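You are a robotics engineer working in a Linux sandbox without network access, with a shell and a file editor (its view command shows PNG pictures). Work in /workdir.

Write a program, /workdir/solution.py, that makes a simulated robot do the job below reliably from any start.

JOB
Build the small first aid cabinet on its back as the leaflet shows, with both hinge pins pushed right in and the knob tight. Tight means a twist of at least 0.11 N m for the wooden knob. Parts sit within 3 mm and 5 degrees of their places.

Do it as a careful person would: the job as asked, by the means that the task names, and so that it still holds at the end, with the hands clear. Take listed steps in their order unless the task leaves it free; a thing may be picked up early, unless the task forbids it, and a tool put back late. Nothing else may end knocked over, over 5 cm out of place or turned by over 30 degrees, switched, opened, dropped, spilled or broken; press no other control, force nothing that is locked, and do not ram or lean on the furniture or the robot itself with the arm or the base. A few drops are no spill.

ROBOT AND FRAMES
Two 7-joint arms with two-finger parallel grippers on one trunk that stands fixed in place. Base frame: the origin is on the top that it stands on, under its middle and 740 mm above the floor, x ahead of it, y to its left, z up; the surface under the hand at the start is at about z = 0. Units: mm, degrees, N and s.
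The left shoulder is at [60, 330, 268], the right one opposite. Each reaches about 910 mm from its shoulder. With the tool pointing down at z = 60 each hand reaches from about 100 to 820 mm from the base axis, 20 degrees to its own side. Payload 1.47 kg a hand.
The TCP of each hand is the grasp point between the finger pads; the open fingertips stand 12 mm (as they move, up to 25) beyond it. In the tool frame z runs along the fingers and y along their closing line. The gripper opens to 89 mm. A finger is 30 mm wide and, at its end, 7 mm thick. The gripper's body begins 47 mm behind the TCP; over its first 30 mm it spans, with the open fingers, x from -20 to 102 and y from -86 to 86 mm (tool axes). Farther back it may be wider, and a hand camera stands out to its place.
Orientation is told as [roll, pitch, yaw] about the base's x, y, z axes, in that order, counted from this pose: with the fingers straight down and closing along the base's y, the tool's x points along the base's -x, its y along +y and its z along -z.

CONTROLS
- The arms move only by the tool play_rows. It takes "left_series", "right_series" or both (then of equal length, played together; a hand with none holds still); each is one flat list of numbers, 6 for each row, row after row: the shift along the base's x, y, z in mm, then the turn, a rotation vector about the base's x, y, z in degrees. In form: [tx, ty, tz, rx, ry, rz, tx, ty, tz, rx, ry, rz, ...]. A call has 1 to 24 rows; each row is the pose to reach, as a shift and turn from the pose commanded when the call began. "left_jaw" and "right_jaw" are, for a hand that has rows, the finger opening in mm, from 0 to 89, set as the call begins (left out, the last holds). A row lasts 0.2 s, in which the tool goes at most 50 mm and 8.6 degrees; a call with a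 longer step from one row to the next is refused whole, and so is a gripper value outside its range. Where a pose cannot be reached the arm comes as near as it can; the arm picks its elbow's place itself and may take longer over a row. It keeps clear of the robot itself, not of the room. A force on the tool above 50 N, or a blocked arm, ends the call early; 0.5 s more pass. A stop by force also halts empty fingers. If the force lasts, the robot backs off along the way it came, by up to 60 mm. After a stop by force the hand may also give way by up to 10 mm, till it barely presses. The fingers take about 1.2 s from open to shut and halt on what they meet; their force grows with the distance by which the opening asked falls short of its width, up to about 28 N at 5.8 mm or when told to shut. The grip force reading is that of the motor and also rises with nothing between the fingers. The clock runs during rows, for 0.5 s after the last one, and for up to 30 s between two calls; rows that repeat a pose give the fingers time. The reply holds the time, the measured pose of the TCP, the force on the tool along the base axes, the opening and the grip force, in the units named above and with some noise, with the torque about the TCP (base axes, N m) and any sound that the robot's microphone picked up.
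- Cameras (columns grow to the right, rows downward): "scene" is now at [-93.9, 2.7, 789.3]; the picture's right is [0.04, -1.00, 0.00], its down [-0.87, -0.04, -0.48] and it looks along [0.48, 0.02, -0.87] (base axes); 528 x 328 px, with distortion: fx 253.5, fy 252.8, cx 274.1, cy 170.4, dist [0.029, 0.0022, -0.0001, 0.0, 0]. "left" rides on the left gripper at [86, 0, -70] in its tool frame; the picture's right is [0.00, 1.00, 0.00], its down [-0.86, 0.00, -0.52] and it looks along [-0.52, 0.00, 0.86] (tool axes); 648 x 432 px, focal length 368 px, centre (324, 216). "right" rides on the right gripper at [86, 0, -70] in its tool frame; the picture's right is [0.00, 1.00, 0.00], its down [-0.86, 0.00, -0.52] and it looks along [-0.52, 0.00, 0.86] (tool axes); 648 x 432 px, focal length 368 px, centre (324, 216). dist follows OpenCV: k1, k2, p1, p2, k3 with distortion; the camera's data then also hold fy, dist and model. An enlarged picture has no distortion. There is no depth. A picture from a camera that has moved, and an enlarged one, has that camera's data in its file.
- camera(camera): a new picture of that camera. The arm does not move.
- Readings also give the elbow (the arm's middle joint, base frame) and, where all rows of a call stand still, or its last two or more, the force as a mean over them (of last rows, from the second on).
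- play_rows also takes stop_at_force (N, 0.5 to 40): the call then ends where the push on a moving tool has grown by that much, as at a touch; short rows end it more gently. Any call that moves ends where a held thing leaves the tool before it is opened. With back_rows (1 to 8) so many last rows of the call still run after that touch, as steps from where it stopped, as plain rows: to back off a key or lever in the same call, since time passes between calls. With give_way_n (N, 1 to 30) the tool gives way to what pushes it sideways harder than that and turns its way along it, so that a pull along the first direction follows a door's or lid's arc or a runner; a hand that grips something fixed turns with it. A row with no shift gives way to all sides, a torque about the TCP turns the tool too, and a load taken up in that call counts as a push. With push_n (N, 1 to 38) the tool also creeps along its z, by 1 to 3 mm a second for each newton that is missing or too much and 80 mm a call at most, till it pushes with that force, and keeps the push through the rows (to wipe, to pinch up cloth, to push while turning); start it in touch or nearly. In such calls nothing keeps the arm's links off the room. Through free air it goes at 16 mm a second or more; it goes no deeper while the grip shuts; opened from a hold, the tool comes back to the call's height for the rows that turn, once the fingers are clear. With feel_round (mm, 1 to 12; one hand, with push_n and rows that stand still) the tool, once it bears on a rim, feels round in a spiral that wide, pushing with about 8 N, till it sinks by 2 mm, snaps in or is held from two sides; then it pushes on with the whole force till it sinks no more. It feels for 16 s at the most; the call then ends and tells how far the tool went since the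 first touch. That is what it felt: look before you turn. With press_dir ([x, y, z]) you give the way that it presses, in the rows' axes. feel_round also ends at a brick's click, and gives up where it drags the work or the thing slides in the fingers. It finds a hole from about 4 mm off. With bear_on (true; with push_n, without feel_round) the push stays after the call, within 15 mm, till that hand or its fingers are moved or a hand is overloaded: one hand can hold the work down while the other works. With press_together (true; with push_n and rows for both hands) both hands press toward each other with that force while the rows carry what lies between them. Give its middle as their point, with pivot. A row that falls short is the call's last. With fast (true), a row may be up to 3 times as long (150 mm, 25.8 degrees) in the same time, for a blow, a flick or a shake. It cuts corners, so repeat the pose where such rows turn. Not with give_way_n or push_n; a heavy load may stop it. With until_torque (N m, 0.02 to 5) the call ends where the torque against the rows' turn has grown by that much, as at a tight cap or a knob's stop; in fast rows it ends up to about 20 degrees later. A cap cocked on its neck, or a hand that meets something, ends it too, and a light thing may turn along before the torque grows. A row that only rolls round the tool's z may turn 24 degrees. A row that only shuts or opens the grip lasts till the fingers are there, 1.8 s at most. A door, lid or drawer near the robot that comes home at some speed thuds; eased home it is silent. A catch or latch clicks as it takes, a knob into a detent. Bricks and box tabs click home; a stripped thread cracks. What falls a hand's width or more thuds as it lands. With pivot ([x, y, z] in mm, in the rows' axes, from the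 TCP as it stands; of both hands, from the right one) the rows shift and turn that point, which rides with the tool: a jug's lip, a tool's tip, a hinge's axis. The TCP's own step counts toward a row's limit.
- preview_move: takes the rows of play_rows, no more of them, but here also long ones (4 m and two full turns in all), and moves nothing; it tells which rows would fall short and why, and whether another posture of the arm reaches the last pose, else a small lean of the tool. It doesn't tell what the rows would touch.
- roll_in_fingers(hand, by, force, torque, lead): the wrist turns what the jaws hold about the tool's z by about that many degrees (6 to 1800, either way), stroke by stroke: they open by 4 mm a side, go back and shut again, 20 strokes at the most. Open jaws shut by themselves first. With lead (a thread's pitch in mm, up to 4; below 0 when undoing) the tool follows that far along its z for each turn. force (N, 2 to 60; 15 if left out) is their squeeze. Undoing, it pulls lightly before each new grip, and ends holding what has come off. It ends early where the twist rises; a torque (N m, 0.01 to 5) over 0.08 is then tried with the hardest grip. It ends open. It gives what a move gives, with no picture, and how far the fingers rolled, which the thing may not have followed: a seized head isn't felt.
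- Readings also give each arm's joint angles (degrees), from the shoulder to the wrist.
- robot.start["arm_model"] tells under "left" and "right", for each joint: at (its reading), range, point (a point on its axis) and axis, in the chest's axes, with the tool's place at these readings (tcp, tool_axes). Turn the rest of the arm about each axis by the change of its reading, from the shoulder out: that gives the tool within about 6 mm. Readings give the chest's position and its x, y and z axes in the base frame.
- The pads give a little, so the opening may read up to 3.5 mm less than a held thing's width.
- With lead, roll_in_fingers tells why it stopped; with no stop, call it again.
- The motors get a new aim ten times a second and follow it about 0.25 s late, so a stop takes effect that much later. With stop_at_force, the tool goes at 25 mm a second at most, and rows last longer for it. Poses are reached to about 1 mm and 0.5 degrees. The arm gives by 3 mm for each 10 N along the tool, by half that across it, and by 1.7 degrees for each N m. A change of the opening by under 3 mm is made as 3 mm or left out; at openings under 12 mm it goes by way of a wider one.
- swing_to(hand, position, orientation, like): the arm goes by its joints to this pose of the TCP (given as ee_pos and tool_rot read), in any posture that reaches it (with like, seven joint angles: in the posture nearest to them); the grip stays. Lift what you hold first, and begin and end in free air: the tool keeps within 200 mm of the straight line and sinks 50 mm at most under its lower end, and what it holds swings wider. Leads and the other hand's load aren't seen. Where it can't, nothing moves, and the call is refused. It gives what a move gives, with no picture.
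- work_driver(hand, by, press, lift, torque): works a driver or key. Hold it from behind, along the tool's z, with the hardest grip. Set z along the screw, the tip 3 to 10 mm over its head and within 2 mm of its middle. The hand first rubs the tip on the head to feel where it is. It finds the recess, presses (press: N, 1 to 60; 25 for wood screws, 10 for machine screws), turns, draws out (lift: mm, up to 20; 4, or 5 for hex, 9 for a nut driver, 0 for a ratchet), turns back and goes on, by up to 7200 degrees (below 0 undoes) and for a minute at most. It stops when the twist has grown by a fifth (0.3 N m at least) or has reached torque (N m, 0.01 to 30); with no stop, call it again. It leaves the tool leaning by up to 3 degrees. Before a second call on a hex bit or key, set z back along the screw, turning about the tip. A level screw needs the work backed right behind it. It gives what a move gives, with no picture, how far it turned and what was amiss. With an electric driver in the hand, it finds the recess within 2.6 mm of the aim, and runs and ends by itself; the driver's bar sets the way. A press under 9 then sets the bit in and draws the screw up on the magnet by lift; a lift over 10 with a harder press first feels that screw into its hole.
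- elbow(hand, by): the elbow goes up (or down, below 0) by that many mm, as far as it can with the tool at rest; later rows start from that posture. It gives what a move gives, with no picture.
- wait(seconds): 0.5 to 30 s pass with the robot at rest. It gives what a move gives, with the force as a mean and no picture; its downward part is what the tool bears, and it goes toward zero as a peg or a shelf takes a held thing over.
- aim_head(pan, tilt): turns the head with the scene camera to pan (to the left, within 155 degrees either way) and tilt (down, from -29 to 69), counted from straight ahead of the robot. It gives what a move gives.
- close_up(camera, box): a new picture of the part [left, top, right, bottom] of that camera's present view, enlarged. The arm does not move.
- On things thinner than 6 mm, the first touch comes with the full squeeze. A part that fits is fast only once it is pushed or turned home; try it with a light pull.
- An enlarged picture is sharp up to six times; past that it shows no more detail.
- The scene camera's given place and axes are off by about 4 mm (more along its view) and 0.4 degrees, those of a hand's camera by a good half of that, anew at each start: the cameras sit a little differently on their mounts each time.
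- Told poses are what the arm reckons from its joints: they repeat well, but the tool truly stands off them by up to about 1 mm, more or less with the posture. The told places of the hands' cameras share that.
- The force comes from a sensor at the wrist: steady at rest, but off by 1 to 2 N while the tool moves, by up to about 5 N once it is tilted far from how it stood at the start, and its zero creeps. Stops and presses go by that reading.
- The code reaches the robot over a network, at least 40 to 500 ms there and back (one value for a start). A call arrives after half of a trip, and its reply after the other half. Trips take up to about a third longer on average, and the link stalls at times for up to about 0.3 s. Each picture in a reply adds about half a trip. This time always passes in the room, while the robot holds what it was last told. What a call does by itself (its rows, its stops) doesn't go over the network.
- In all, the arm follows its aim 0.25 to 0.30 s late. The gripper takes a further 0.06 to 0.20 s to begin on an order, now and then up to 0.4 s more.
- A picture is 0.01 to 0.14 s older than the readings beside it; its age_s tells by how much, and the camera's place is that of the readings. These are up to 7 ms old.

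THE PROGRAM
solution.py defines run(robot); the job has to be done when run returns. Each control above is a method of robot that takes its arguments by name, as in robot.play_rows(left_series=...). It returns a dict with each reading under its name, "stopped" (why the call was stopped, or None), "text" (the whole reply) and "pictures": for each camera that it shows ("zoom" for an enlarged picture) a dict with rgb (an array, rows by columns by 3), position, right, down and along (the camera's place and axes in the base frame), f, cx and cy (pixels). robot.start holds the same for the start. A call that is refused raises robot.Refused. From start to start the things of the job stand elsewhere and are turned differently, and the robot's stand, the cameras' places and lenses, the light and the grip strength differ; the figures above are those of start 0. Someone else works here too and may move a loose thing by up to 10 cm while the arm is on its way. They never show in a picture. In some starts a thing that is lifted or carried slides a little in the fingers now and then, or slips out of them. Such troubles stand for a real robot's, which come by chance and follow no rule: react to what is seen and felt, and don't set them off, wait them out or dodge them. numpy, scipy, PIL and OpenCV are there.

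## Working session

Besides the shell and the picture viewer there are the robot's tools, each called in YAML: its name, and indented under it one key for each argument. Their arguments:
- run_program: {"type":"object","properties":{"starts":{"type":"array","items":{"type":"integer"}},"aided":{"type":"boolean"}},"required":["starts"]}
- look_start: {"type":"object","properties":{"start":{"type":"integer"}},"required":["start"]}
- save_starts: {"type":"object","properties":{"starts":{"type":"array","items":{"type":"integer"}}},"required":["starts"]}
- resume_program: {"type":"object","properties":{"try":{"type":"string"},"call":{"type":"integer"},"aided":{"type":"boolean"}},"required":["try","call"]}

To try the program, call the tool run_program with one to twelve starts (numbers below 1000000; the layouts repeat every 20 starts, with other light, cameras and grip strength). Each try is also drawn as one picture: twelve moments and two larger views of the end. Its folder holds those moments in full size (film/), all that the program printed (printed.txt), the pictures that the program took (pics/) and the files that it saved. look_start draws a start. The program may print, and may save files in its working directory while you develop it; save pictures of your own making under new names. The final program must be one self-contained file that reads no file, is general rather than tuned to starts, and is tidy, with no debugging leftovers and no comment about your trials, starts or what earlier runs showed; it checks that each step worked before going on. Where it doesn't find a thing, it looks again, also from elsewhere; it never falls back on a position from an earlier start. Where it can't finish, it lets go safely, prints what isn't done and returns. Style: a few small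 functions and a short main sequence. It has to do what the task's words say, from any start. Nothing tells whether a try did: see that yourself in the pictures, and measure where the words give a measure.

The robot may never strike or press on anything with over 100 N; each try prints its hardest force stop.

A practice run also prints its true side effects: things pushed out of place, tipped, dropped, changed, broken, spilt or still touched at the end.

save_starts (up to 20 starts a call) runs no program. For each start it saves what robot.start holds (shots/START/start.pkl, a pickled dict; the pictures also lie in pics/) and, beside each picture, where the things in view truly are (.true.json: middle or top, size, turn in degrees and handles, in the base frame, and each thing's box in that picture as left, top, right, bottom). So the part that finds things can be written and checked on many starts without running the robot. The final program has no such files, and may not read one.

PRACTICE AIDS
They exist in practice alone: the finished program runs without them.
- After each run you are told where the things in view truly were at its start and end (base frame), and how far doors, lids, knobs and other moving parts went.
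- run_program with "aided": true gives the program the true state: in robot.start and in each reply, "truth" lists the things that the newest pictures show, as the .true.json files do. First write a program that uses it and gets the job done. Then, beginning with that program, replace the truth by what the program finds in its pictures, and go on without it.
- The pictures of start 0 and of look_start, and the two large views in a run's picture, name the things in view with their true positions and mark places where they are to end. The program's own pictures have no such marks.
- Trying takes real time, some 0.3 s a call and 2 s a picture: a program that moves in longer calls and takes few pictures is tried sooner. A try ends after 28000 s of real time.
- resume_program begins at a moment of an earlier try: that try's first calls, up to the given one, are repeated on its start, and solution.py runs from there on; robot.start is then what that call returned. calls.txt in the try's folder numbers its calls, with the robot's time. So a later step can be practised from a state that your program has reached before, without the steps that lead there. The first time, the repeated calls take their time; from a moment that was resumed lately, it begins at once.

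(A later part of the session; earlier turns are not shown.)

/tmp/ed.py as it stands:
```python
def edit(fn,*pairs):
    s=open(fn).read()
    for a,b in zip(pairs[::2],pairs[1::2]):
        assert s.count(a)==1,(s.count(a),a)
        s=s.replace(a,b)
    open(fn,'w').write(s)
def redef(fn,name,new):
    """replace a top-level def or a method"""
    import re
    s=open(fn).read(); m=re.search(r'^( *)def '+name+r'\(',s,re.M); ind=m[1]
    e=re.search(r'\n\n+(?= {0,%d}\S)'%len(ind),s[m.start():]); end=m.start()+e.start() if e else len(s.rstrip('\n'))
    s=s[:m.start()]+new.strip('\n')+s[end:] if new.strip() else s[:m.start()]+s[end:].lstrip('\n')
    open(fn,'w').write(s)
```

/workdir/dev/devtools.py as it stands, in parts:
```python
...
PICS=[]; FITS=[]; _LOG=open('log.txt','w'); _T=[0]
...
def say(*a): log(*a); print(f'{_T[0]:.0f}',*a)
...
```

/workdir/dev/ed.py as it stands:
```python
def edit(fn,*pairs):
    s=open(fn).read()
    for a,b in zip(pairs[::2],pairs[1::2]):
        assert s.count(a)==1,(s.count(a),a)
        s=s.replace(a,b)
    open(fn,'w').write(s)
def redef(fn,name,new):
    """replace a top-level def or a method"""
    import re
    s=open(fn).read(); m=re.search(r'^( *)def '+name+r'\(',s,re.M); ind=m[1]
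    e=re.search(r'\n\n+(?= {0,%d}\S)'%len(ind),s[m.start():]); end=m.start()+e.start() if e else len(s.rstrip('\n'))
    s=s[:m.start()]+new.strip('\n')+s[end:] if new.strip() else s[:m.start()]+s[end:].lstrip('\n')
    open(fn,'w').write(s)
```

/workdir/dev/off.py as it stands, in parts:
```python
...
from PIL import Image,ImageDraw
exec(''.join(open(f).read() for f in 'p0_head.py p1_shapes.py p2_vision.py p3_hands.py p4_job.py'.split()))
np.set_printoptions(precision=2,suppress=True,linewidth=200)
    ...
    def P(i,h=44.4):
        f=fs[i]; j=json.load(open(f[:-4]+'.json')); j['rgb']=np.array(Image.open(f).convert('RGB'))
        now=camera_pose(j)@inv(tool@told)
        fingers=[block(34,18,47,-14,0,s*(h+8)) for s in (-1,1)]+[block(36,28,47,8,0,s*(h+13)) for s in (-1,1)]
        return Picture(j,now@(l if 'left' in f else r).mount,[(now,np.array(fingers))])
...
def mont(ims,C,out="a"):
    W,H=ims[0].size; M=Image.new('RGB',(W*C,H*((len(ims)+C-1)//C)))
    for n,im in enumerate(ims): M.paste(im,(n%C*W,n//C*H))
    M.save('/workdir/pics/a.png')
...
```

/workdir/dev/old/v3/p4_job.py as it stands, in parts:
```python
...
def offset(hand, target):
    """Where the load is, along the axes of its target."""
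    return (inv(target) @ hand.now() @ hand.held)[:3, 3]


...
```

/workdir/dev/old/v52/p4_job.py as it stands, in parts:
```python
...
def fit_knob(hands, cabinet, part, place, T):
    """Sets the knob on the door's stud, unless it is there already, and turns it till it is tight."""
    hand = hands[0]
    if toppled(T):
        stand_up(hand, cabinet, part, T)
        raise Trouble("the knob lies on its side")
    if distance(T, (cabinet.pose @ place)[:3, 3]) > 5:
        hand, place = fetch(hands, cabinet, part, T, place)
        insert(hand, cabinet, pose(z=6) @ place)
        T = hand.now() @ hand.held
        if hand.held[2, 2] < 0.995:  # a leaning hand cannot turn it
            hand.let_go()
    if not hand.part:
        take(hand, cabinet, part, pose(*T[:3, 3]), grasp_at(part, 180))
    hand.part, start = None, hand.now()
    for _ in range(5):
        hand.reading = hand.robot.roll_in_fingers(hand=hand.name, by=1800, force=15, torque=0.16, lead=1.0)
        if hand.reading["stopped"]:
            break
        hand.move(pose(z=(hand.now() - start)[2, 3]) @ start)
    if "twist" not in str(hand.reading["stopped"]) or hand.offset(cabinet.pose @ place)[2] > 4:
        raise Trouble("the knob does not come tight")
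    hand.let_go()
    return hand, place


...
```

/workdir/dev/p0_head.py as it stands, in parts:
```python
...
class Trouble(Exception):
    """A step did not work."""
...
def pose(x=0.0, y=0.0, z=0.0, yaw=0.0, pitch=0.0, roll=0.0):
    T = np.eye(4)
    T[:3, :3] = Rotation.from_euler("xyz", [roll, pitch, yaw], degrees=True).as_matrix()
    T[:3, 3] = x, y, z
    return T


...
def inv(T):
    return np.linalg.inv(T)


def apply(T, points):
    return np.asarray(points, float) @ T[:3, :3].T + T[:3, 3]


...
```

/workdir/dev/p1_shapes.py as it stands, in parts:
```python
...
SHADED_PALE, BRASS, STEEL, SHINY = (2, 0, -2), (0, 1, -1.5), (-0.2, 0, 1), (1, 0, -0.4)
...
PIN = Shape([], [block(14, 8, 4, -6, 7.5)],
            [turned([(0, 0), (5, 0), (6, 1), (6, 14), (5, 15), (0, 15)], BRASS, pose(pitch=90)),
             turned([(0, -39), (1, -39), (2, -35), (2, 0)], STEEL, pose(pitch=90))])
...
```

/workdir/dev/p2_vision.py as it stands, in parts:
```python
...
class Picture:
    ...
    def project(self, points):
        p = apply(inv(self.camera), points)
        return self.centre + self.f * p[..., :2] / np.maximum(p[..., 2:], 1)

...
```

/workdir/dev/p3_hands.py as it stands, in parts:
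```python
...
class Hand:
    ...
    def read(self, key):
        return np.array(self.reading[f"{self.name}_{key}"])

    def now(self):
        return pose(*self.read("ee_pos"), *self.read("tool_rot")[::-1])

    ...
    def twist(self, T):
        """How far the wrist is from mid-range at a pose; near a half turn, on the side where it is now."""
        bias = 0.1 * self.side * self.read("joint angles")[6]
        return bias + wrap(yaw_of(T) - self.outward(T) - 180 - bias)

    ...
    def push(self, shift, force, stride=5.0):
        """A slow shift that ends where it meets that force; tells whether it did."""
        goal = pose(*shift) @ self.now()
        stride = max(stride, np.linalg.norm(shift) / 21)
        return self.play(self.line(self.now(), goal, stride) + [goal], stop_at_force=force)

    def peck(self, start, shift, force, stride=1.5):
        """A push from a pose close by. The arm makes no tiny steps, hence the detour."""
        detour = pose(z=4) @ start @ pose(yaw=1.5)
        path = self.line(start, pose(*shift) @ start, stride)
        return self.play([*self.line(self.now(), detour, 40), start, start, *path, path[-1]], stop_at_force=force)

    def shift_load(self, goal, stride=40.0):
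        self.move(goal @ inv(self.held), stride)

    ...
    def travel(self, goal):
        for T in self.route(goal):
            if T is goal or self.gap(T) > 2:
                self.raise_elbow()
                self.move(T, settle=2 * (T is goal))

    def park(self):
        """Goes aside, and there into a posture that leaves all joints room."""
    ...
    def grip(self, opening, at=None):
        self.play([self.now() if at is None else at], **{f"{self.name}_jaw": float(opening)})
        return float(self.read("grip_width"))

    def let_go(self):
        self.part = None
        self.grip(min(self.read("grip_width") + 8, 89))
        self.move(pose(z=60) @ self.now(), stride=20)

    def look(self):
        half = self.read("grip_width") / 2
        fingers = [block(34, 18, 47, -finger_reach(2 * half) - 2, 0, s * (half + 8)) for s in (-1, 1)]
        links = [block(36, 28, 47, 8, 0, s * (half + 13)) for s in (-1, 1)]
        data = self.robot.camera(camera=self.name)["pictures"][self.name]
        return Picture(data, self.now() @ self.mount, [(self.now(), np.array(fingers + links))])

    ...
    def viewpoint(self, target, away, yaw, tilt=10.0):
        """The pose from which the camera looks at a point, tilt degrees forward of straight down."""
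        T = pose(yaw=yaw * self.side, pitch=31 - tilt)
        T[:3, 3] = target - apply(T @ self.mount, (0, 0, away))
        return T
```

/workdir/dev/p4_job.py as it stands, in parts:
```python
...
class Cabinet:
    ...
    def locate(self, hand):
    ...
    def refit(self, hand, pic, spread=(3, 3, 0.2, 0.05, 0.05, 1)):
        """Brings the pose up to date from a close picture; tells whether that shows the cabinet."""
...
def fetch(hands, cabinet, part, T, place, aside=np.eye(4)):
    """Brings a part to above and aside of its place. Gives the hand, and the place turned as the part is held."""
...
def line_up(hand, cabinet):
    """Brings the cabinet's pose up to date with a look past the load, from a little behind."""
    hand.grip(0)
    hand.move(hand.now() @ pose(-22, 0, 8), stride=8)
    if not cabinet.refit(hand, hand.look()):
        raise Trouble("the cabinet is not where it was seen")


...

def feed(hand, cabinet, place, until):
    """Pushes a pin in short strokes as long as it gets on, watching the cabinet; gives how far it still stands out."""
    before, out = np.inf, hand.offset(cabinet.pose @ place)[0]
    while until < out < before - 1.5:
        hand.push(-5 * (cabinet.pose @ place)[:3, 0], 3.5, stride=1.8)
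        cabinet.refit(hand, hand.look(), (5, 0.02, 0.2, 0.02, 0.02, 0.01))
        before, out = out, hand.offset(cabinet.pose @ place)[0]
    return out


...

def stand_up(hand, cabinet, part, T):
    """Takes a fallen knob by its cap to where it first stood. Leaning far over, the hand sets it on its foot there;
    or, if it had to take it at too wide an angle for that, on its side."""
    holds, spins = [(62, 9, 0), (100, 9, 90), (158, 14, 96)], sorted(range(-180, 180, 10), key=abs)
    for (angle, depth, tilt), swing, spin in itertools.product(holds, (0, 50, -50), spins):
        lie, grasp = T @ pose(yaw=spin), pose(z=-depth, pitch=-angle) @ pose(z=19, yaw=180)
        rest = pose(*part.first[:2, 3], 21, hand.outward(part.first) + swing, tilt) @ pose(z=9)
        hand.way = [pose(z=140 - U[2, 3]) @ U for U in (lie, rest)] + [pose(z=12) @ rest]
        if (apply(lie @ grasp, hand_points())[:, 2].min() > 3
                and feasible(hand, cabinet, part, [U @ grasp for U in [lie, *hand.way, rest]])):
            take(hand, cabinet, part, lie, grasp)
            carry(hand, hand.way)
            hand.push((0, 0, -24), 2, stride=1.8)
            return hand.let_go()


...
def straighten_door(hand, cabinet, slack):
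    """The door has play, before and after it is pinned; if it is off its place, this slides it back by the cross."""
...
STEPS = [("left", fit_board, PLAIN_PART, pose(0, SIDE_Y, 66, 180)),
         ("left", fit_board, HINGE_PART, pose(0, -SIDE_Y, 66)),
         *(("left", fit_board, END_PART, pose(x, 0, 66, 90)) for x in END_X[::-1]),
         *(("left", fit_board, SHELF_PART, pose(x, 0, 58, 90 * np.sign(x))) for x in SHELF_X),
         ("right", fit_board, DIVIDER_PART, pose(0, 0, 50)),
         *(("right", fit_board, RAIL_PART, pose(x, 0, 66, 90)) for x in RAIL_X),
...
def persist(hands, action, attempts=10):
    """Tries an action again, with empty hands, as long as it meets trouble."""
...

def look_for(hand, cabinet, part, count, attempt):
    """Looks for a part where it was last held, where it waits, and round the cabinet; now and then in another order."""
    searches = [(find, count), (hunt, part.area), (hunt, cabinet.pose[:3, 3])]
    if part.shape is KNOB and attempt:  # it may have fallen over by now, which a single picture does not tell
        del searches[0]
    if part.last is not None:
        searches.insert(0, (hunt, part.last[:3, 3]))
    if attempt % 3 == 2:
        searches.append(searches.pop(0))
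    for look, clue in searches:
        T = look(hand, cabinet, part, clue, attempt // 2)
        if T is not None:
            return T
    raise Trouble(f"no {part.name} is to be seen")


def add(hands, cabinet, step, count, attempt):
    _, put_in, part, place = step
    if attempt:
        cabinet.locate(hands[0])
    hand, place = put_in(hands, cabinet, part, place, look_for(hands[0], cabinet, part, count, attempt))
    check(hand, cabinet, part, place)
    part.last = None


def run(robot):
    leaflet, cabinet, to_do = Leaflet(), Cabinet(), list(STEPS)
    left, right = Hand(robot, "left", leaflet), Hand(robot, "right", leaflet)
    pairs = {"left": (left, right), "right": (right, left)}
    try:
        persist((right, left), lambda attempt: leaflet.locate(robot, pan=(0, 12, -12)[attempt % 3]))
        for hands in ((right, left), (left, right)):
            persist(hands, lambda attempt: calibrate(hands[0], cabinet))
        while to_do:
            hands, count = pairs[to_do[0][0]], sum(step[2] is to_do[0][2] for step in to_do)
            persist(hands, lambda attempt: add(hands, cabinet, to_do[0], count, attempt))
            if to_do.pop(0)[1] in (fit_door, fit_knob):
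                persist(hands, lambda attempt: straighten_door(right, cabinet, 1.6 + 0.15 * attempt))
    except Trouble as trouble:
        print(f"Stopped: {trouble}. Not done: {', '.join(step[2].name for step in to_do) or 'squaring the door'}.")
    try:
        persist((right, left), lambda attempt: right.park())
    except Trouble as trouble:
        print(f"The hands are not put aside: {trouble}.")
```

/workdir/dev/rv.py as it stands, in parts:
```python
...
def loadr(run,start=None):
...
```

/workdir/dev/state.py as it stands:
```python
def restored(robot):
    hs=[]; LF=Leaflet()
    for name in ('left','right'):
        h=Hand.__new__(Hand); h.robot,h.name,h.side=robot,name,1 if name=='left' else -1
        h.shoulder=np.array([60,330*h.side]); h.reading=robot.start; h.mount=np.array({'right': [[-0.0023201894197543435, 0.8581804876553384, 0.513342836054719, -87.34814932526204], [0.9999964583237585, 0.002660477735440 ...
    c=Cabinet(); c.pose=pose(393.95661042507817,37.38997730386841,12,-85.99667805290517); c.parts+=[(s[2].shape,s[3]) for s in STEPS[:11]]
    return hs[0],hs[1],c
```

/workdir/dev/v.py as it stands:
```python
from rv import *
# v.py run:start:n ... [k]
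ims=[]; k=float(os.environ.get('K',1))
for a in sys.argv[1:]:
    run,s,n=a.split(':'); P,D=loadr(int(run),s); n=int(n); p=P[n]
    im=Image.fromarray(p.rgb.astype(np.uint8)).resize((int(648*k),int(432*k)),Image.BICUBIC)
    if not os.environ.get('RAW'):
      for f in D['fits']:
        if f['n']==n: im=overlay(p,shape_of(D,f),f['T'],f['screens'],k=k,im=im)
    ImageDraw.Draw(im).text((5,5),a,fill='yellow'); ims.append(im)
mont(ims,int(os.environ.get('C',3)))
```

View /workdir/pics/a.png

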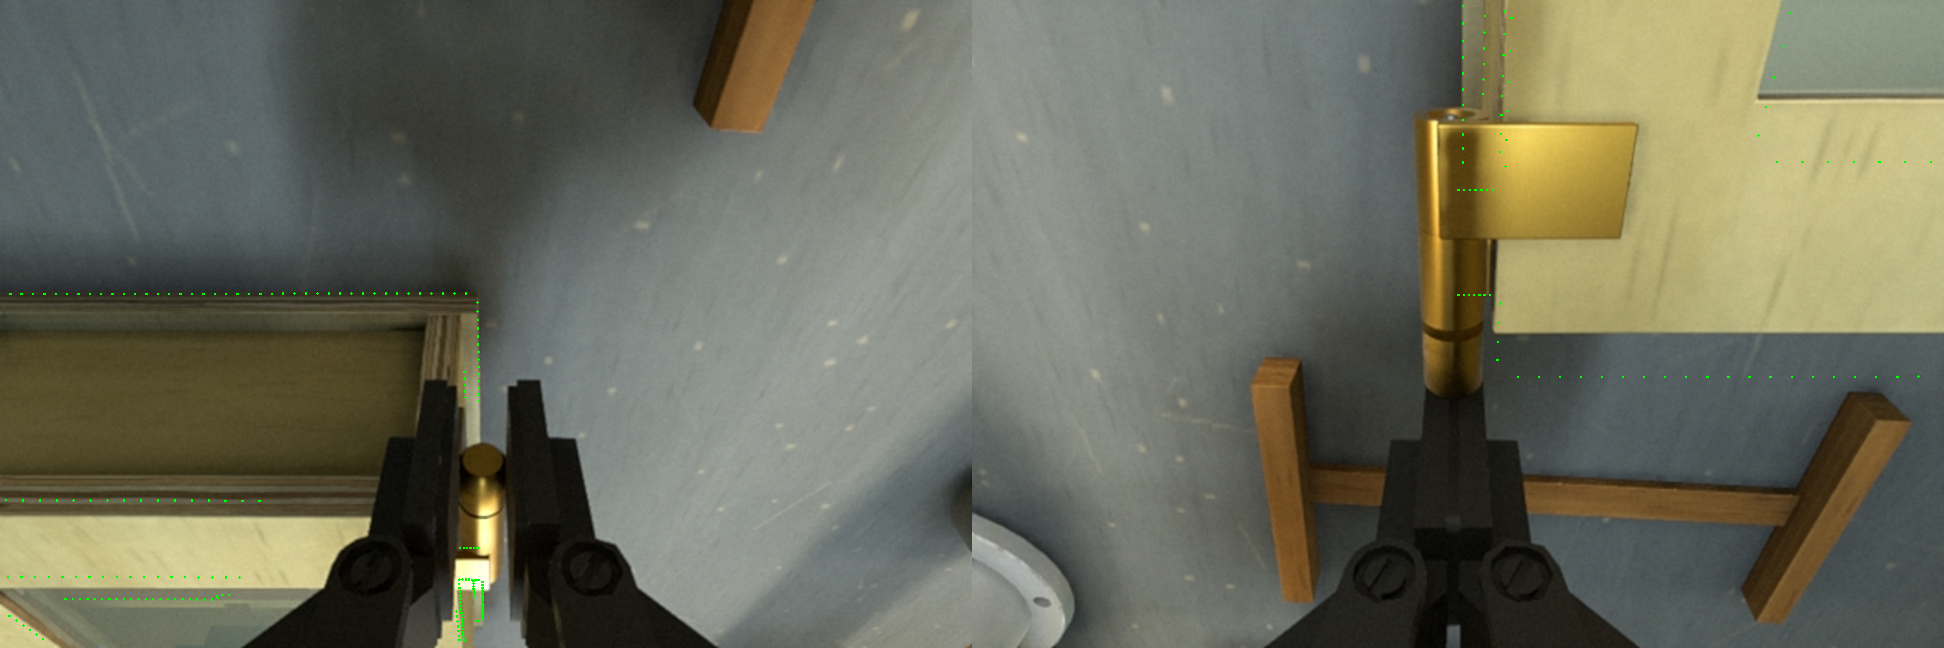

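```bash
cd /workdir/dev; cat lg; for s in 146 111 131; do echo "== $s"; awk '/offset hinge pin.*feed/{last=$0} /offset None.*feed/{ if(last){print last; last=""}; print } /offset None.*feed/{f=1} f&&/stop_at_force.: 3.5/{print} f&&/FIT refit/{print} /FIT check PIN/{print; f=0}' ../runs/065_start$s/log.txt | sed -e 's/  */ /g' -e "s/{'stop_at_force': 3.5} goal \[[^]]*\]//" -e 's/M \[.*q7 [-0-9.]*//' | cut -c1-170; done
```

```text
#!/bin/bash
# lg run start t0 t1 [pattern]
awk -v a=$3 -v b=$4 '$1>=a && $1<=b' /workdir/runs/$(printf %03d $1)_start$2/log.txt | sed 's/  */ /g; s/\[ /[/g; s/ \]/]/g; s/stopped in row \([0-9]*\) ([a-z]* hand): the force on the tool changed/STOP\1/; s/{.stop_at_force.: \([0-9.]*\)}/touch=\1/' | grep -E "${5:-.}" | cut -c1-${W:-210}
== 146
 1200.4 offset hinge pin [ 1.58 0.11 0.43 -0.3 -0.11 -0.01] feed
 1214.6 offset None [ 6.25 0.13 -0.09 0. 0. -0.31] feed
 1216.0 r n=4  err [-0.44 -0.42 -0.2 0. 0. 0.1 ] F [-0.6 -0.9 -1.1]  
 1216.0 FIT refit joined pic 123 moved [-0.84 -0.01 0.01 0.01 -0. -0. ] like 0.81 -> [397.68 54.17 13.51 0.01 -0. -80.6 ]
 1216.0 offset None [ 1.66 -0.33 -0.29 0. 0. -0.2 ] feed
 1217.4 r n=4  err [ 4.72 0.16 -0.1 0. 0. 0. ] F [-0.5 -0.9 -1.1]  stopped in row 3 (right hand): the force on the tool changed by as much as was asked; the commanded pos
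 1217.4 FIT refit joined pic 124 moved [-0.27 -0. 0.03 0.01 -0. -0. ] like 0.82 -> [397.63 54.43 13.52 0.01 -0. -80.6 ]
 1217.4 offset None [ 1.65 -0.17 -0.39 0. 0. -0.2 ] feed
 1225.1 FIT refit joined pic 125 moved [ 1.11 -0.39 -0.29 -0.02 0.04 -0.39] like 0.84 -> [397.43 53.27 13.21 -0.02 0.04 -80.99]
 1225.1 FIT check PIN pic 125 moved [ 0.55 0.94 -0.65 0. 0.01 -0.12] like 0.60 -> [ 324.56 -100.58 84.84 -0. 0.01 -81.11]
 1369.2 offset hinge pin [ 1.14 -0.26 -1.99 0.2 -0.11 0.14] feed
 1377.4 offset None [ 6.57 -0.18 0.16 -0.3 0.1 0.14] feed
 1378.8 r n=4  err [ 0.41 0.2 -0.3 0.1 -0. -0.1 ] F [-0.5 -0.5 -0.9]  
 1378.8 FIT refit joined pic 147 moved [-0.21 -0. 0.24 -0. 0.01 0. ] like 0.00 -> [397.65 55.37 13.73 -0. 0.01 -80.44]
 1378.8 offset None [ 0.95 -0.37 -0.14 -0.4 0.1 0.04] feed
 1380.5 r n=4  err [-0.18 -0.3 0.1 0. 0. 0.1 ] F [-0.6 -0.4 -1. ]  
 1380.5 FIT refit joined pic 148 moved [ 0.18 -0. 0.21 -0. 0.01 0. ] like 0.00 -> [397.68 55.19 13.7 -0. 0.01 -80.44]
 1380.5 offset None [-3.68 -0.12 -0.04 -0.4 0.1 0.14] feed
 1387.7 FIT refit joined pic 149 moved [-0.56 -0.09 -0.28 0.01 0.01 0.35] like 0.39 -> [397.5 55.72 13.22 0.01 0.01 -80.09]
 1387.7 FIT check PIN pic 149 moved [-2.4 -2.17 0.45 -0. -0. -0.09] like 0.84 -> [280.4 174.94 85.94 0. -0. 99.82]
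== 111
 1391.9 offset hinge pin [ 4.77 -0.09 -0.14 -0.1 -0.1 -0.05] feed
 1407.7 offset None [ 9.72 -0.06 -0.11 0.1 0.1 -0.35] feed
 1409.4 r n=4  err [ 0.19 -0.07 -0.5 -0. 0. 0. ] F [-1. 0.1 -0.7]  
 1409.4 FIT refit joined pic 126 moved [-2.22 -0. 0.09 0. -0. -0. ] like 0.72 -> [385.89 -46.52 13.05 0. -0. -94.45]
 1409.4 offset None [ 7.13 -0.13 -0.61 0.1 0.1 -0.35] feed
 1411.6 r n=4  err [-0.43 0.18 1. 0.1 0. 0. ] F [-0.9 0.2 -0.9]  
 1411.6 FIT refit joined pic 127 moved [-0.38 -0.01 0.08 0.01 -0. -0. ] like 0.79 -> [385.91 -46.13 13.05 0.01 -0. -94.45]
 1411.6 offset None [ 2.09 0.1 0.39 0.2 0.1 -0.35] feed
 1413.5 r n=4  err [ 4.51 -0.11 -0.49 -0.1 0. -0. ] F [-1.1 0.2 -0.9]  stopped in row 3 (right hand): the force on the tool changed by as much as was asked; the commanded
 1413.5 FIT refit joined pic 128 moved [-0.38 -0.01 0.1 0.01 -0. -0. ] like 0.79 -> [385.94 -45.76 13.06 0.01 -0. -94.45]
 1413.5 offset None [ 1.98 -0.06 -0.11 0.1 0.1 -0.35] feed
 1422.1 FIT refit joined pic 129 moved [ 2.07 1.78 -0.31 -0.01 0.04 -1.03] like 0.89 -> [387.55 -47.96 12.65 -0.01 0.04 -95.49]
 1422.1 FIT check PIN pic 129 moved [ 1.42 0.81 -1.15 -0. 0.03 -0.03] like 0.59 -> [ 278.28 -179.53 83.81 -0. 0.03 -95.52]
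 1541.4 offset hinge pin [0.17 0.25 0.39 0.2 0.1 0.17] feed
 1551.7 offset None [ 5.61 -0.43 0.04 -0.4 0. -0.33] feed
 1553.3 r n=4  err [ 0.14 -0.22 -0.1 0. 0. -0. ] F [-1.1 0.9 -0.8]  
 1553.3 FIT refit joined pic 142 moved [-1.13 0. 0.14 -0. 0.01 0. ] like 0.00 -> [385.69 -48.85 13.1 -0. 0.01 -95.37]
 1553.3 offset None [-0.66 -0.21 -0.06 -0.4 0. -0.33] feed
 1555.3 r n=4  err [-4.58 -0.19 0.2 0. 0. -0. ] F [-1.1 0.6 -0.9]  stopped in row 3 (right hand): the force on the tool changed by as much as was asked; the commanded pos
 1555.3 FIT refit joined pic 143 moved [ 1.23 -0. 0.17 0. 0. -0. ] like 0.00 -> [385.58 -50.07 13.13 0. 0. -95.37]
 1555.3 offset None [ 0.15 -0.05 0.14 -0.4 0. -0.33] feed
 1564.1 FIT refit joined pic 144 moved [-0.16 -0.3 -0.03 0.02 0.04 0.44] like 0.46 -> [385.3 -49.88 12.94 0.02 0.04 -94.93]
 1564.1 FIT check PIN pic 144 moved [-0.04 -0.42 0.04 -0. 0. -0.09] like 0.88 -> [301.1 97.86 85. -0. 0. 84.98]
== 131
 1142.7 offset hinge pin [ 4.82 0.28 0.01 0.4 -0.2 -0.09] feed
 1156.7 offset None [ 9.64 -0.55 0.1 0. 0. 0.11] feed
 1158.2 r n=4  err [-0.32 -0.01 0. 0. 0. -0. ] F [ 0.1 0.7 -0.7]  
 1158.2 FIT refit joined pic 123 moved [-4.42 0. 0.08 0. -0. -0. ] like 0.76 -> [386.96 -47.38 12.49 0. -0. -94.41]
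 1158.2 offset None [ 8.74 -0.56 0.1 0. 0. 0.11] feed
 1202.2 offset None [13.09 -0.19 -0.25 -0.1 0.2 0.11] feed
 1203.6 r n=4  err [-0.11 -0.02 -0.2 0. -0. 0. ] F [ 0.1 0.4 -0.6]  
 1203.6 FIT refit joined pic 127 moved [ 0.17 0. -0.03 -0. 0. 0. ] like 0.87 -> [386.99 -47.79 12.12 -0. 0. -94.71]
 1203.6 offset None [ 7.81 -0.22 -0.45 -0.1 0.2 0.11] feed
 1205.2 r n=4  err [ 0.37 0.22 -0.2 0. -0. 0. ] F [-0.3 0. -0.7]  
 1205.2 FIT refit joined pic 128 moved [ 0.14 0. 0.06 -0. -0. -0. ] like 0.84 -> [386.98 -47.94 12.22 -0. -0. -94.71]
 1205.2 offset None [ 3.03 0. -0.65 -0.1 0.2 0.11] feed
 1206.9 r n=4  err [ 1.62 -0.38 0.1 0.1 -0. -0. ] F [-0.1 0.1 -0.3]  stopped in row 4 (right hand): the force on the tool changed by as much as was asked; the commanded p
 1206.9 FIT refit joined pic 129 moved [-0.48 -0.01 0.12 0.01 -0. -0. ] like 0.75 -> [387.02 -47.46 12.27 0.01 -0. -94.71]
 1206.9 offset None [ 0.14 -0.32 -0.55 -0. 0.2 0.11] feed
 1208.1 r n=4  err [ 4.72 -0.23 -0.18 -0.1 0. 0. ] F [ 0.2 0.8 -0.5]  stopped in row 3 (right hand): the force on the tool changed by as much as was asked; the commanded 
 1208.1 FIT refit joined pic 130 moved [-1.06 -0. 0.19 0. -0.01 -0. ] like 0.70 -> [387.1 -46.4 12.34 0. -0.01 -94.71]
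 1208.1 offset None [ 0.92 -0.57 -0.75 -0.1 0.2 0.11] feed
 1215.7 FIT refit joined pic 131 moved [ 0.89 0.09 -0.26 -0.01 0.03 -0.51] like 0.84 -> [387.11 -47.3 11.89 -0.01 0.03 -95.22]
 1215.7 FIT check PIN pic 131 moved [ 0.05 0.4 -1.11 -0. 0.01 -0.17] like 0.63 -> [ 278.16 -177.97 83.04 -0. 0.01 -95.39]
 1314.1 offset hinge pin [ 4.95 -0.48 -0.16 0.1 -0. 0.34] feed
 1322.5 offset None [10.14 -0.09 -0.2 0.1 0.1 -0.16] feed
 1323.9 r n=4  err [-0.09 0.13 0. -0. -0. 0. ] F [-0.2 0.5 -0.4]  
 1323.9 FIT refit joined pic 142 moved [-0.3 -0. 0.08 -0. 0. 0. ] like 0.00 -> [386.21 -42.79 12.23 -0. 0. -95.04]
 1323.9 offset None [ 4.93 -0.22 -0.2 0.1 0.1 -0.16] feed
 1325.5 r n=4  err [ 0.5 0.29 0.2 -0. -0. 0. ] F [ 0.1 0.6 -0.4]  
 1325.5 FIT refit joined pic 143 moved [ 0.39 -0. 0.1 -0. 0. 0. ] like 0.00 -> [386.18 -43.17 12.25 -0. 0. -95.04]
 1325.5 offset None [-0.18 -0.5 0. 0.1 0.1 -0.16] feed
 1327.2 r n=4  err [-0.88 -0.04 0. 0.1 0.1 0. ] F [ 0.2 2. -0.3]  
 1327.2 FIT refit joined pic 144 moved [ 0.01 -0. 0.13 -0. 0.01 0. ] like 0.61 -> [386.17 -43.18 12.28 -0. 0.01 -95.04]
 1327.2 offset None [-4.25 -0.5 -0.05 0. 0. -0.16] feed
 1334.4 FIT refit joined pic 145 moved [ 1.13 0.29 -0.23 0.01 -0.03 0.22] like 0.42 -> [386.36 -44.33 11.92 0.01 -0.03 -94.82]
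 1334.4 FIT check PIN pic 145 moved [-2.16 -0.43 0.56 -0. -0.01 -0.03] like 0.86 -> [301.72 101.13 84.71 0. -0.01 85.15]
```

```bash
cd /workdir/dev; cat > /tmp/e.py <<'E'
from ed import *
src=open('p4_job.py').read()
a=src.index('def feed(hand'); b=src.index('def stand_up(')
new='''def feed(hand, cabinet, place):
    """Pushes the held pin in short strokes as long as it gets on, watching the cabinet; gives what is left to go."""
    before, out = np.inf, hand.offset(cabinet.pose @ place)[0]
    while 7 < out < before - 1.5:
        hand.push(-5 * (cabinet.pose @ place)[:3, 0], 3.5, stride=1.8)
        cabinet.refit(hand, hand.look(), (5, 0.02, 0.2, 0.02, 0.02, 0.01))
        before, out = out, hand.offset(cabinet.pose @ place)[0]
    return out


def start_pin(hand, cabinet, place):
    """Feeds the held pin into both knuckles, and lets it go there."""
    view = inv(cabinet.pose) @ hand.now() @ hand.held
    for y, z in (0, 0.5), (0, 2.5), (0, -1.5), (1.5, 0.5), (-1.5, 0.5), (0, 4.5):
        line_up(hand, cabinet)
        axis = (cabinet.pose @ place)[:3, 0]
        hand.shift_load(pose(*58 * axis) @ cabinet.pose @ view, stride=8)
        hand.peck(cabinet.pose @ place @ pose(45, y, z) @ inv(hand.held), -2 * axis, 5)
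        out = feed(hand, cabinet, place)
        if out < 16:
            return hand.let_go()
        hand.push(axis * (48 - out), 15)
        hand.push((0, 0, view[2, 3] - place[2, 3]), 15)
        hand.shift_load(cabinet.pose @ view, stride=8)
    raise Trouble("the pin does not go in")


def pin_gap(hand, cabinet, place):
    """The gap in the brass between a knuckle and its pin's head, seen from straight above; None if no pin is in.
    Brings the cabinet's place along the hinge up to date."""
    T, (y, x) = cabinet.pose @ place, np.mgrid[-10:10:0.2, -10:60:0.2]
    hand.grip(60)
    hand.travel(hand.viewpoint(T[:3, 3], 190, 90, tilt=0))
    pic = hand.look()
    colours = pic.colours(pic.project(apply(T, np.dstack([x, y, 0 * x]))))
    brass = colours @ BRASS > 0.2 * (colours.mean(-1) + 40)
    solid = np.where(brass, y, -np.inf).max(0) - np.where(brass, y, np.inf).min(0) > 9.5
    end = x[0, solid].max(initial=0)
    if end < 7:
        return None
    gap = 0.2 * np.sum(~solid & (x[0] < end))
    cabinet.pose = pose(*(end - 15 - gap) * T[:3, 0]) @ cabinet.pose
    return gap


def seat_pin(hand, cabinet, place):
    """Pushes a pin with the shut fingertips till no gap is left; a little farther, since the cabinet may give."""
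    touch = min((pose(30, 0, 20, turn) for turn in (0, 180)), key=lambda U: abs(hand.twist(cabinet.pose @ place @ U)))
    for slack in (0.3, 0.6, 0.9, 1.2):
        gap = pin_gap(hand, cabinet, place)
        if gap is None:
            break
        if gap < slack:
            return
        T = cabinet.pose @ place
        hand.grip(0)
        hand.travel(T @ pose(gap + 5, 0, 40) @ touch)
        if not hand.push((0, 0, -40), 5):
            hand.push(-(gap + 8) * T[:3, 0], 5, stride=1.8)
            hand.push(5 * T[:3, 0], 15)
    raise Trouble("the pin does not go right in")


def fit_pin(hands, cabinet, part, place, T):
    """Starts a pin, unless it is in the knuckles already, and pushes it home."""
    if np.hypot(*apply(inv(cabinet.pose @ place), T[:3, 3])[1:]) > 5:
        hand, _ = fetch(hands, cabinet, part, T, place, pose(-10))
        start_pin(hand, cabinet, place)
        hands[hand is hands[0]].park()
    seat_pin(hands[0], cabinet, place)
    return hands[0], place


'''
open('p4_job.py','w').write(src[:a]+new+src[b:])
E
PYTHONPATH=/tmp python3 /tmp/e.py; cat x9k.py; cat state.py | head -20
```

```text
def _run(robot):
    left,right,cabinet=restored(robot); hands=(right,left)
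    persist(hands, lambda attempt: right.leaflet.locate(robot, 0))
    KNOB_PART.last=cabinet.pose@pose(200,70,136); KNOB_PART.first=pose(514,-501,30)
    persist(hands, lambda attempt: add(hands, cabinet, STEPS[-1], 1, attempt+1), 6)
    right.park()

def restored(robot):
    hs=[]; LF=Leaflet()
    for name in ('left','right'):
        h=Hand.__new__(Hand); h.robot,h.name,h.side=robot,name,1 if name=='left' else -1
        h.shoulder=np.array([60,330*h.side]); h.reading=robot.start; h.mount=np.array({'right': [[-0.0023201894197543435, 0.8581804876553384, 0.513342836054719, -87.34814932526204], [0.9999964583237585, 0.0026604777354409526, 7.209825363914959e-05, 0.6969993103447817], [-0.0013038638715045512, 0.5133411852421984, -0.8581836210701876, 71.75029022215878], [0.0, 0.0, 0.0, 1.0]], 'left': [[-0.0012052986780756295, 0.8549666776569689, 0.5186815278678248, -84.0448335366122], [0.9999988090832751, 0.001530444000316626, -0.00019893012201461184, -2.126827086867171], [-0.0009638916579051015, 0.5186806703911052, -0.8549675041049839, 71.04120119452595], [0.0, 0.0, 0.0, 1.0]]}[name]); h.part=h.held=h.way=None; h.leaflet=LF; hs.append(h)
    c=Cabinet(); c.pose=pose(393.95661042507817,37.38997730386841,12,-85.99667805290517); c.parts+=[(s[2].shape,s[3]) for s in STEPS[:11]]
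    return hs[0],hs[1],c
```

```bash
cd /workdir/dev; cat > /tmp/e.py <<'E'
from ed import *
edit('p4_job.py','''    if np.hypot(*apply(inv(cabinet.pose @ place), T[:3, 3])[1:]) > 5:
        hand, _ = fetch(hands, cabinet, part, T, place, pose(-10))
        start_pin(hand, cabinet, place)
        hands[hand is hands[0]].park()
    seat_pin(hands[0], cabinet, place)
    return hands[0], place
''','''    hand = hands[0]
    if np.hypot(*apply(inv(cabinet.pose @ place), T[:3, 3])[1:]) > 5:
        hand, _ = fetch(hands, cabinet, part, T, place, pose(-10))
        start_pin(hand, cabinet, place)
    seat_pin(hand, cabinet, place)
    return hand, place
''')
edit('p4_job.py','np.mgrid[-10:10:0.2, -10:60:0.2]','np.mgrid[-12:12:0.2, -10:60:0.2]')
edit('p4_job.py','''def look_for(hand, cabinet, part, count, attempt):
    """Looks for a part where it was last held, where it waits, and round the cabinet; now and then in another order."""
''','''def look_for(hand, cabinet, part, place, count, attempt):
    """Looks for a part where it was last held, where it waits, and round the cabinet; now and then in another order."""
    if part.shape is PIN and attempt and pin_gap(hand, cabinet, place) is not None:
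        return cabinet.pose @ place
''')
edit('p4_job.py','look_for(hands[0], cabinet, part, count, attempt))','look_for(hands[0], cabinet, part, place, count, attempt))')
edit('p4_job.py','''def run(robot):
''','''def true_up(hand, cabinet, attempt):
    """Sees to it that the door sits straight and that the pins so far fitted are still right in."""
    straighten_door(hand, cabinet, 1.6 + 0.15 * attempt)
    for shape, place in cabinet.parts:
        if shape is PIN:
            seat_pin(hand, cabinet, place)


def run(robot):
''')
edit('p4_job.py','persist(hands, lambda attempt: straighten_door(right, cabinet, 1.6 + 0.15 * attempt))','persist(hands, lambda attempt: true_up(right, cabinet, attempt))')
edit('p4_job.py',"or 'squaring the door'}","or 'the last check'}")
open('devtools.py','a').write('''
_pg=pin_gap
def pin_gap(hand,cabinet,place):
    b=cabinet.pose; g=_pg(hand,cabinet,place); t=PICS[-1]['truth'] or []; R=cabinet.pose[:3,:3]; T=cabinet.pose@place
    pan=[np.array(x['centre']) for x in t if x['name']=='cabinet back panel']
    tr=[(abs(((x['centre']-pan[0])@R)[0])-128).round(1) for x in t if x['name']=='hinge pin' and pan and np.linalg.norm(x['centre']-T[:3,3])<50]
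    say('GAP',int(np.sign(place[0,3])),'pic',len(PICS)-1,g if g is None else round(g,1),'shift',apply(inv(b@place),T[:3,3])[0].round(1),'truth',*tr); PICS[-1]['gap']=(b@place,g)
    return g
''')
open('x10.py','w').write('''
def _run(robot):
    left,right,cabinet=restored(robot); hands=(right,left)
    persist(hands, lambda attempt: right.leaflet.locate(robot, 0))
    persist(hands, lambda attempt: add(hands, cabinet, STEPS[11], 2, attempt+1), 3)
    persist(hands, lambda attempt: add(hands, cabinet, STEPS[12], 1, attempt), 3)
    persist(hands, lambda attempt: add(hands, cabinet, STEPS[13], 1, attempt), 3)
    persist(hands, lambda attempt: true_up(right, cabinet, attempt), 3)
    right.park()
''')
E
PYTHONPATH=/tmp python3 /tmp/e.py; python3 res2.py 66 307 11 >/dev/null; ./mk.sh devtools.py state.py x10.py; awk 'length>120 {print FILENAME": "FNR}' p4_job.py
```

```text
(no output)
```

resume_program:
  try: "066_start307"
  call: 712
  aided: true

```text
start 307: the program ran to its end; ended at 1724 s after 218 calls; force stops 0; side effects: none; picture: runs/067_start307/film.png
truly, at the start (base frame, mm): cabinet back panel middle [394.0, 38.0, 6.0], turned -86.0 degrees; hinge side middle [363.0, 300.0, 47.0], turned -166.0 degrees; plain side middle [375.0, 251.0, 41.0], turned -166.0 degrees; end board middle [322.0, 464.0, 46.0], turned -76.0 degrees; grooved shelf middle [343.0, 379.0, 42.0], turned -76.0 degrees; end board middle [333.0, 422.0, 46.0], turned -76.0 degrees; grooved shelf middle [354.0, 336.0, 42.0], turned -76.0 degrees; divider middle [350.0, -406.0, 30.0], turned 3.0 degrees; guard rail middle [189.0, 130.0, 6.0], turned 5.0 degrees; guard rail middle [158.0, -83.0, 6.0], turned 17.0 degrees; guard rail middle [231.0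, 46.0, 6.0], turned 5.0 degrees; glazed cabinet door middle [360.0, -238.0, 30.0], turned 180.0 degrees; hinge pin middle [211.0, -413.0, 13.0], turned -87.0 degrees; hinge pin middle [255.0, -411.0, 13.0], turned -87.0 degrees; wooden knob middle [575.0, -392.0, 15.0], turned -127.0 degrees; board stand middle [349.0, 358.0, 15.0], turned -76.0 degrees
truly, at the end (base frame, mm): cabinet back panel middle [393.0, 37.0, 6.0], turned -85.0 degrees; hinge side middle [304.0, 30.0, 46.0], turned -85.0 degrees; plain side middle [476.0, 44.0, 40.0], turned 95.0 degrees; grooved shelf middle [397.0, -5.0, 41.0], turned 95.0 degrees; end board middle [384.0, 163.0, 45.0], turned -85.0 degrees; grooved shelf middle [390.0, 79.0, 41.0], turned -85.0 degrees; divider middle [393.0, 37.0, 37.0], turned 94.0 degrees; guard rail middle [392.0, 53.0, 72.0], turned 95.0 degrees; guard rail middle [385.0, 137.0, 72.0], turned -85.0 degrees; guard rail middle [398.0, -31.0, 72.0], turned 95.0 degrees; glazed cabinet door middle [387.0, 36.0, 90.0], turned -85.0 degrees; wooden knob middle [464.0, 42.0, 105.0], turned 148.0 degrees; red knob middle [305.0, 565.0, 16.0], turned -90.0 degrees; pin block middle [296.0, -408.0, 8.0], turned -87.0 degrees; short glazing bead middle [415.0, 560.0, 9.0], turned -90.0 degrees; board stand middle [349.0, 358.0, 15.0], turned -76.0 degrees
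1252 GAP 1 pic 1 3.8 shift -3.8 truth 1.0
1256 GAP 1 pic 2 3.8 shift -0.4 truth 1.0
1274 GAP 1 pic 3 0.0 shift 0.4 truth -1.0
1386 GAP -1 pic 15 11.0 shift -7.6 truth 9.7
1411 GAP -1 pic 16 0.0 shift -1.4 truth -0.3
1665 DOOR [0.1 1. ] 0.0 truth [-0.4  2. ] like [0.98, 0.98]
1670 GAP 1 pic 23 1.4 shift -2.6 truth 0.6
1690 GAP 1 pic 24 0.0 shift -0.6 truth -0.5
1697 GAP -1 pic 25 1.6 shift -5.6 truth 1.1
1714 GAP -1 pic 26 0.0 shift -0.8 truth 0.2
end 1722.8 27 pics
```

```bash
cd /workdir/dev; cat > gp.py <<'E'
from rv import *
ims=[]
for a in sys.argv[1:]:
    r,s=a.split(':'); P,D=loadr(int(r),s)
    for n,d in enumerate(D['pics']):
        if 'gap' not in d: continue
        T,g=d['gap']; p=P[n]; y,x=np.mgrid[-12:12:0.2,-25:40:0.2]
        c=p.colours(p.project(apply(T,np.dstack([x,y,0*x])))); b=c@BRASS>0.2*(c.mean(-1)+40)
        solid=np.where(b,y,-np.inf).max(0)-np.where(b,y,np.inf).min(0)>9.5
        m=np.repeat(b[...,None],3,2)*200.; m[:8,solid]=(0,255,0); m[:,125]=(255,0,0)
        im=Image.fromarray(np.vstack([c,m[::2]]).clip(0,255).astype(np.uint8)); ImageDraw.Draw(im).text((3,3),f'{s} {n} gap {g if g is None else round(g,1)}',fill='cyan'); ims.append(im)
mont(ims,int(os.environ.get('C',5)))
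E
python3 gp.py 67:307; cp ../pics/a.png ../pics/b.png; K=0.7 C=4 python3 v.py 67:307:3 67:307:4 67:307:16 67:307:17; ./lg 67 307 1245 1290 . | cut -c1-170; ./lg 67 307 1380 1420 'FIT|LIKE|touch'
```

```text
 1245.8 r n=1 {'right_jaw': 60.0} goal [393.8 53.6 405.2 0. 20.9 -90.2] err [0.04 -0.1 -0.09 0. -0. 0.] F [-0.2 0. 0.5] M [-0.06 -0.02 -0.01] w 59.7 q7 -58.2 
 1249.0 r n=8 goal [305.58 -145.83 190. 0. 31. -90.] err [0.59 -0.88 -0.46 0.1 0.1 0.17] F [-0.8 -0.1 0.5] M [-0.06 -0.07 -0.03] w 59.7 q7 -106.4 
 1251.6 r n=3 goal [305.58 -145.83 167.43 0. 31. -90.] err [0.4 0.32 -0.14 -0.05 -0.1 0.09] F [-0.3 -0.2 0.4] M [-0.04 -0.03 -0.02] w 59.7 q7 -98.5 
 1251.6 PIC 1 right [305.9 -146.1 167.1 0. 30.9 -89.9]
 1251.6 GAP 1 pic 1 3.8 shift -3.8 truth 1.0
 1252.7 r n=1 {'right_jaw': 60.0} goal [305.9 -146.1 167.1 0. 30.9 -89.9] err [-0.1 0.1 0.17 0.1 -0. -0.] F [-0.3 -0.1 0.3] M [-0.03 -0.03 -0.02] w 59.7 q7 -98.5 
 1253.5 r n=1 goal [306. -146.1 190. 0.1 30.9 -89.9] err [-0.21 -0.1 0.34 0. -0. 0.] F [-0.4 -0.2 0.5] M [-0.05 -0.06 -0.02] w 59.7 q7 -95.3 
 1254.4 r n=1 goal [305.29 -142.04 190. -0. 31. -90.] err [-0.5 -0.29 0.17 -0. -0.1 0.17] F [-0.2 0. 0.2] M [-0.03 -0.02 -0.01] w 59.7 q7 -94.9 
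 1255.7 r n=3 goal [305.29 -142.04 167.43 0. 31. -90.] err [0.46 0.11 -1.04 -0.09 0.4 -0.34] F [-0.4 0. 0.6] M [-0.07 -0.05 -0.02] w 59.7 q7 -98.2 
 1255.7 PIC 2 right [305.4 -141.9 166.3 -0.3 31.4 -90.4]
 1255.7 GAP 1 pic 2 3.8 shift -0.4 truth 1.0
 1257.5 r n=1 {'right_jaw': 0.0} goal [305.4 -141.9 166.3 -0.3 31.4 -90.4] err [-0.05 0.1 0.09 0.1 -0.1 -0.] F [-0.3 0. 0.6] M [-0.08 -0.04 -0.02] w 0.0 q7 -98.2 
 1258.3 r n=1 goal [305.5 -141.9 190. -0.2 31.3 -90.4] err [0.35 0.2 1.15 0.1 0. -0.] F [-0.2 0.3 0.5] M [-0.09 -0.02 -0.02] w 0.0 q7 -94.8 
 1260.0 r n=5 goal [308.92 -142.03 190. -0. 0. -85.63] err [-0.89 0.54 0.1 0.1 -0.1 0.33] F [-0.5 -0.3 0.5] M [0.02 -0.07 0.] w 0.0 q7 -70.7 
 1262.6 r n=4 goal [308.92 -142.03 143.92 0. 0. -85.63] err [-0.19 0.59 0.38 -0.4 0. -0.17] F [-0.3 -0.3 0.6] M [0.02 -0.06 0.] w 0.0 q7 -65.7 
 1265.2 r n=10 touch=5 goal [309.5 -141.8 104.3 -0.4 0. -85.8] err [-0.11 -0.09 -0. -0. -0. -0.] F [-0.1 -0.2 0.3] M [0.01 -0.03 -0.01] w 0.0 q7 -65.0 
 1266.9 r n=8 touch=5 goal [308.5 -129.93 104.3 -0.4 0. -85.8] err [7.5 0.25 -0.4 -0. -0. -0.] F [-0.2 -0.3 0.2] M [0.01 -0.03 0.] w 0.0 q7 -64.4 STOP5 by as much as was 
 1268.1 r n=3 touch=15 goal [309.68 -142.39 103.9 -0.4 0. -85.8] err [0.47 -0.62 -0.2 -0. -0. -0.] F [-0.1 -0.1 0.3] M [-0.01 -0.02 0.] w 0.0 q7 -65.2 
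 1270.0 r n=1 {'right_jaw': 60.0} goal [309.1 -142.9 103.7 -0.4 0. -85.8] err [-0.1 0.01 -0.1 -0. -0. -0.] F [-0.2 0. 0.3] M [-0.02 -0.03 -0.01] w 60.0 q7 -65.2 
 1271.2 r n=3 goal [309.1 -142.8 190. -0.4 0. -85.8] err [0.51 0.06 0.2 0.1 0. -0.] F [-0.5 -0.3 0.5] M [0. -0.07 -0.02] w 60.0 q7 -65.9 
 1272.9 r n=5 goal [305.26 -141.64 190. -0. 31. -90.] err [-0.62 0.04 0.56 0.25 0.2 0.26] F [-0.4 0.1 0.4] M [-0.07 -0.05 -0.03] w 60.0 q7 -89.5 
 1274.2 r n=3 goal [305.26 -141.64 167.43 0. 31. -90.] err [0.7 0.34 -0.66 -0.09 -0.4 -0.52] F [-0.6 -0.1 0.5] M [-0.06 -0.07 -0.04] w 60.0 q7 -91.6 
 1274.2 PIC 3 right [305.6 -141.9 166.5 -0.4 30.6 -90.6]
 1274.2 GAP 1 pic 3 0.0 shift 0.4 truth -1.0
 1274.2 >> check right hinge pin
 1275.2 r n=1 {'right_jaw': 60.0} goal [305.6 -141.9 166.5 -0.4 30.6 -90.6] err [-0.1 0.1 0.17 -0.05 -0. 0.09] F [-0.4 0. 0.5] M [-0.08 -0.06 -0.03] w 60.0 q7 -91.6 
 1276.7 r n=4 goal [365.7 -142.21 186.34 -0.4 30.6 -90.5] err [-0.04 -0.5 -0.54 -0. -0. -0.] F [-0.3 0.1 0.5] M [-0.07 -0.03 -0.01] w 60.0 q7 -94.7 
 1276.7 PIC 4 right [365.2 -141.9 185.9 -0.4 30.6 -90.5]
 1276.7 FIT refit joined pic 4 moved [3.21 -0.31 -0.18 -0.01 0.05 -0.23] like 0.85 -> [392. 40.01 11.74 -0.01 0.05 -85.86]
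 1276.7 FIT check PIN pic 4 moved [-0.34 1.17 -0.22 -0. 0.01 -0.01] like 0.78 -> [306.5 -106.21 83.7 -0. 0.01 -85.87]
 1276.7 LIKE PIN 4 0.96
 1277.8 r n=1 goal [365.2 -141.9 190. -0.4 30.6 -90.5] err [-0.07 0.3 0.31 0.05 0. -0.09] F [-0.3 0. 0.3] M [-0.06 -0.04 -0.03] w 60.0 q7 -94.1 
 1280.5 r n=10 goal [310. -500. 300. 0. 0. -90.] err [0.3 -0.4 0.3 -0.1 0.4 0.3] F [-0.4 -0.3 0.] M [0.01 -0.06 -0.01] w 60.0 q7 -108.9 
 1282.8 r n=3 goal [310. -500. 300. 0. 0. -90.] err [0.8 0. 0. -0.1 0.2 -0.2] F [-0.3 -0.3 0.3] M [0.01 -0.04 -0.01] w 60.0 q7 -111.9 
 1282.8 >> find right hinge pin
 1285.4 r n=1 {'right_jaw': 89.0} goal [310.3 -499.7 300.2 -0.1 0.1 -90.2] err [0. 0. -0.5 0.1 0. -0.] F [-0.2 -0.1 0.3] M [-0.01 -0.03 0.] w 88.7 q7 -123.8 
 1287.0 r n=4 goal [239.28 -455.35 204.35 0. 21. -90.] err [0.33 -0.38 0.4 0.03 -0.3 0.19] F [-0.4 -0.1 0.3] M [-0.03 -0.05 -0.02] w 88.7 q7 -135.9 
 1288.2 r n=3 goal [239.28 -455.35 204.35 0. 21. -90.] err [-0.33 0.42 0.15 0.03 0.2 0.19] F [-0.3 -0.2 0.4] M [-0.01 -0.04 -0.02] w 88.7 q7 -136.1 
 1288.2 PIC 5 right [239.7 -455.1 204.6 0.1 21.2 -89.8]
 1288.2 cand PIN 5 0.96 [255.5 -421.6 13. -0. -0. -88.2]
 1288.2 >> take right hinge pin
 1397.7 r n=10 touch=5 goal [281.6 213.8 103.4 0.1 -0.1 -85.8] err [-0.18 0.21 0.2 -0. 0. 0.] F [-0.2 -0.1 0.1] M [-0.02 -0.03 -0.02] w 0.0 q7 -17.9 
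 1400.6 r n=12 touch=5 goal [283.23 195.05 103.6 0.1 -0.1 -85.8] err [-5.05 0.15 0.61 -0. 0.3 0.1] F [-0.1 -0.1 0.] M [-0.01 -0.01 -0.02] w 0.0 q7 -18.8 STOP11 by as much as was asked; the commanded pose now li
 1401.9 r n=3 touch=15 goal [282.62 205.09 104.2 0.1 0.2 -85.7] err [0.62 0.43 0.1 0. 0. 0.] F [-0.2 -0.1 0.] M [-0.02 -0.04 -0.01] w 0.0 q7 -18.5 
 1413.2 FIT refit joined pic 17 moved [-3.34 -0.95 -0.21 -0. -0.02 0.59] like 0.65 -> [391.97 37.92 11.71 -0.01 -0.02 -85.11]
 1413.2 FIT check PIN pic 17 moved [0.32 -2.05 -0.26 0. 0.01 -0.04] like 0.79 -> [285.4 169.63 83.66 -0. 0.01 94.86]
 1413.2 LIKE PIN 17 0.96
```

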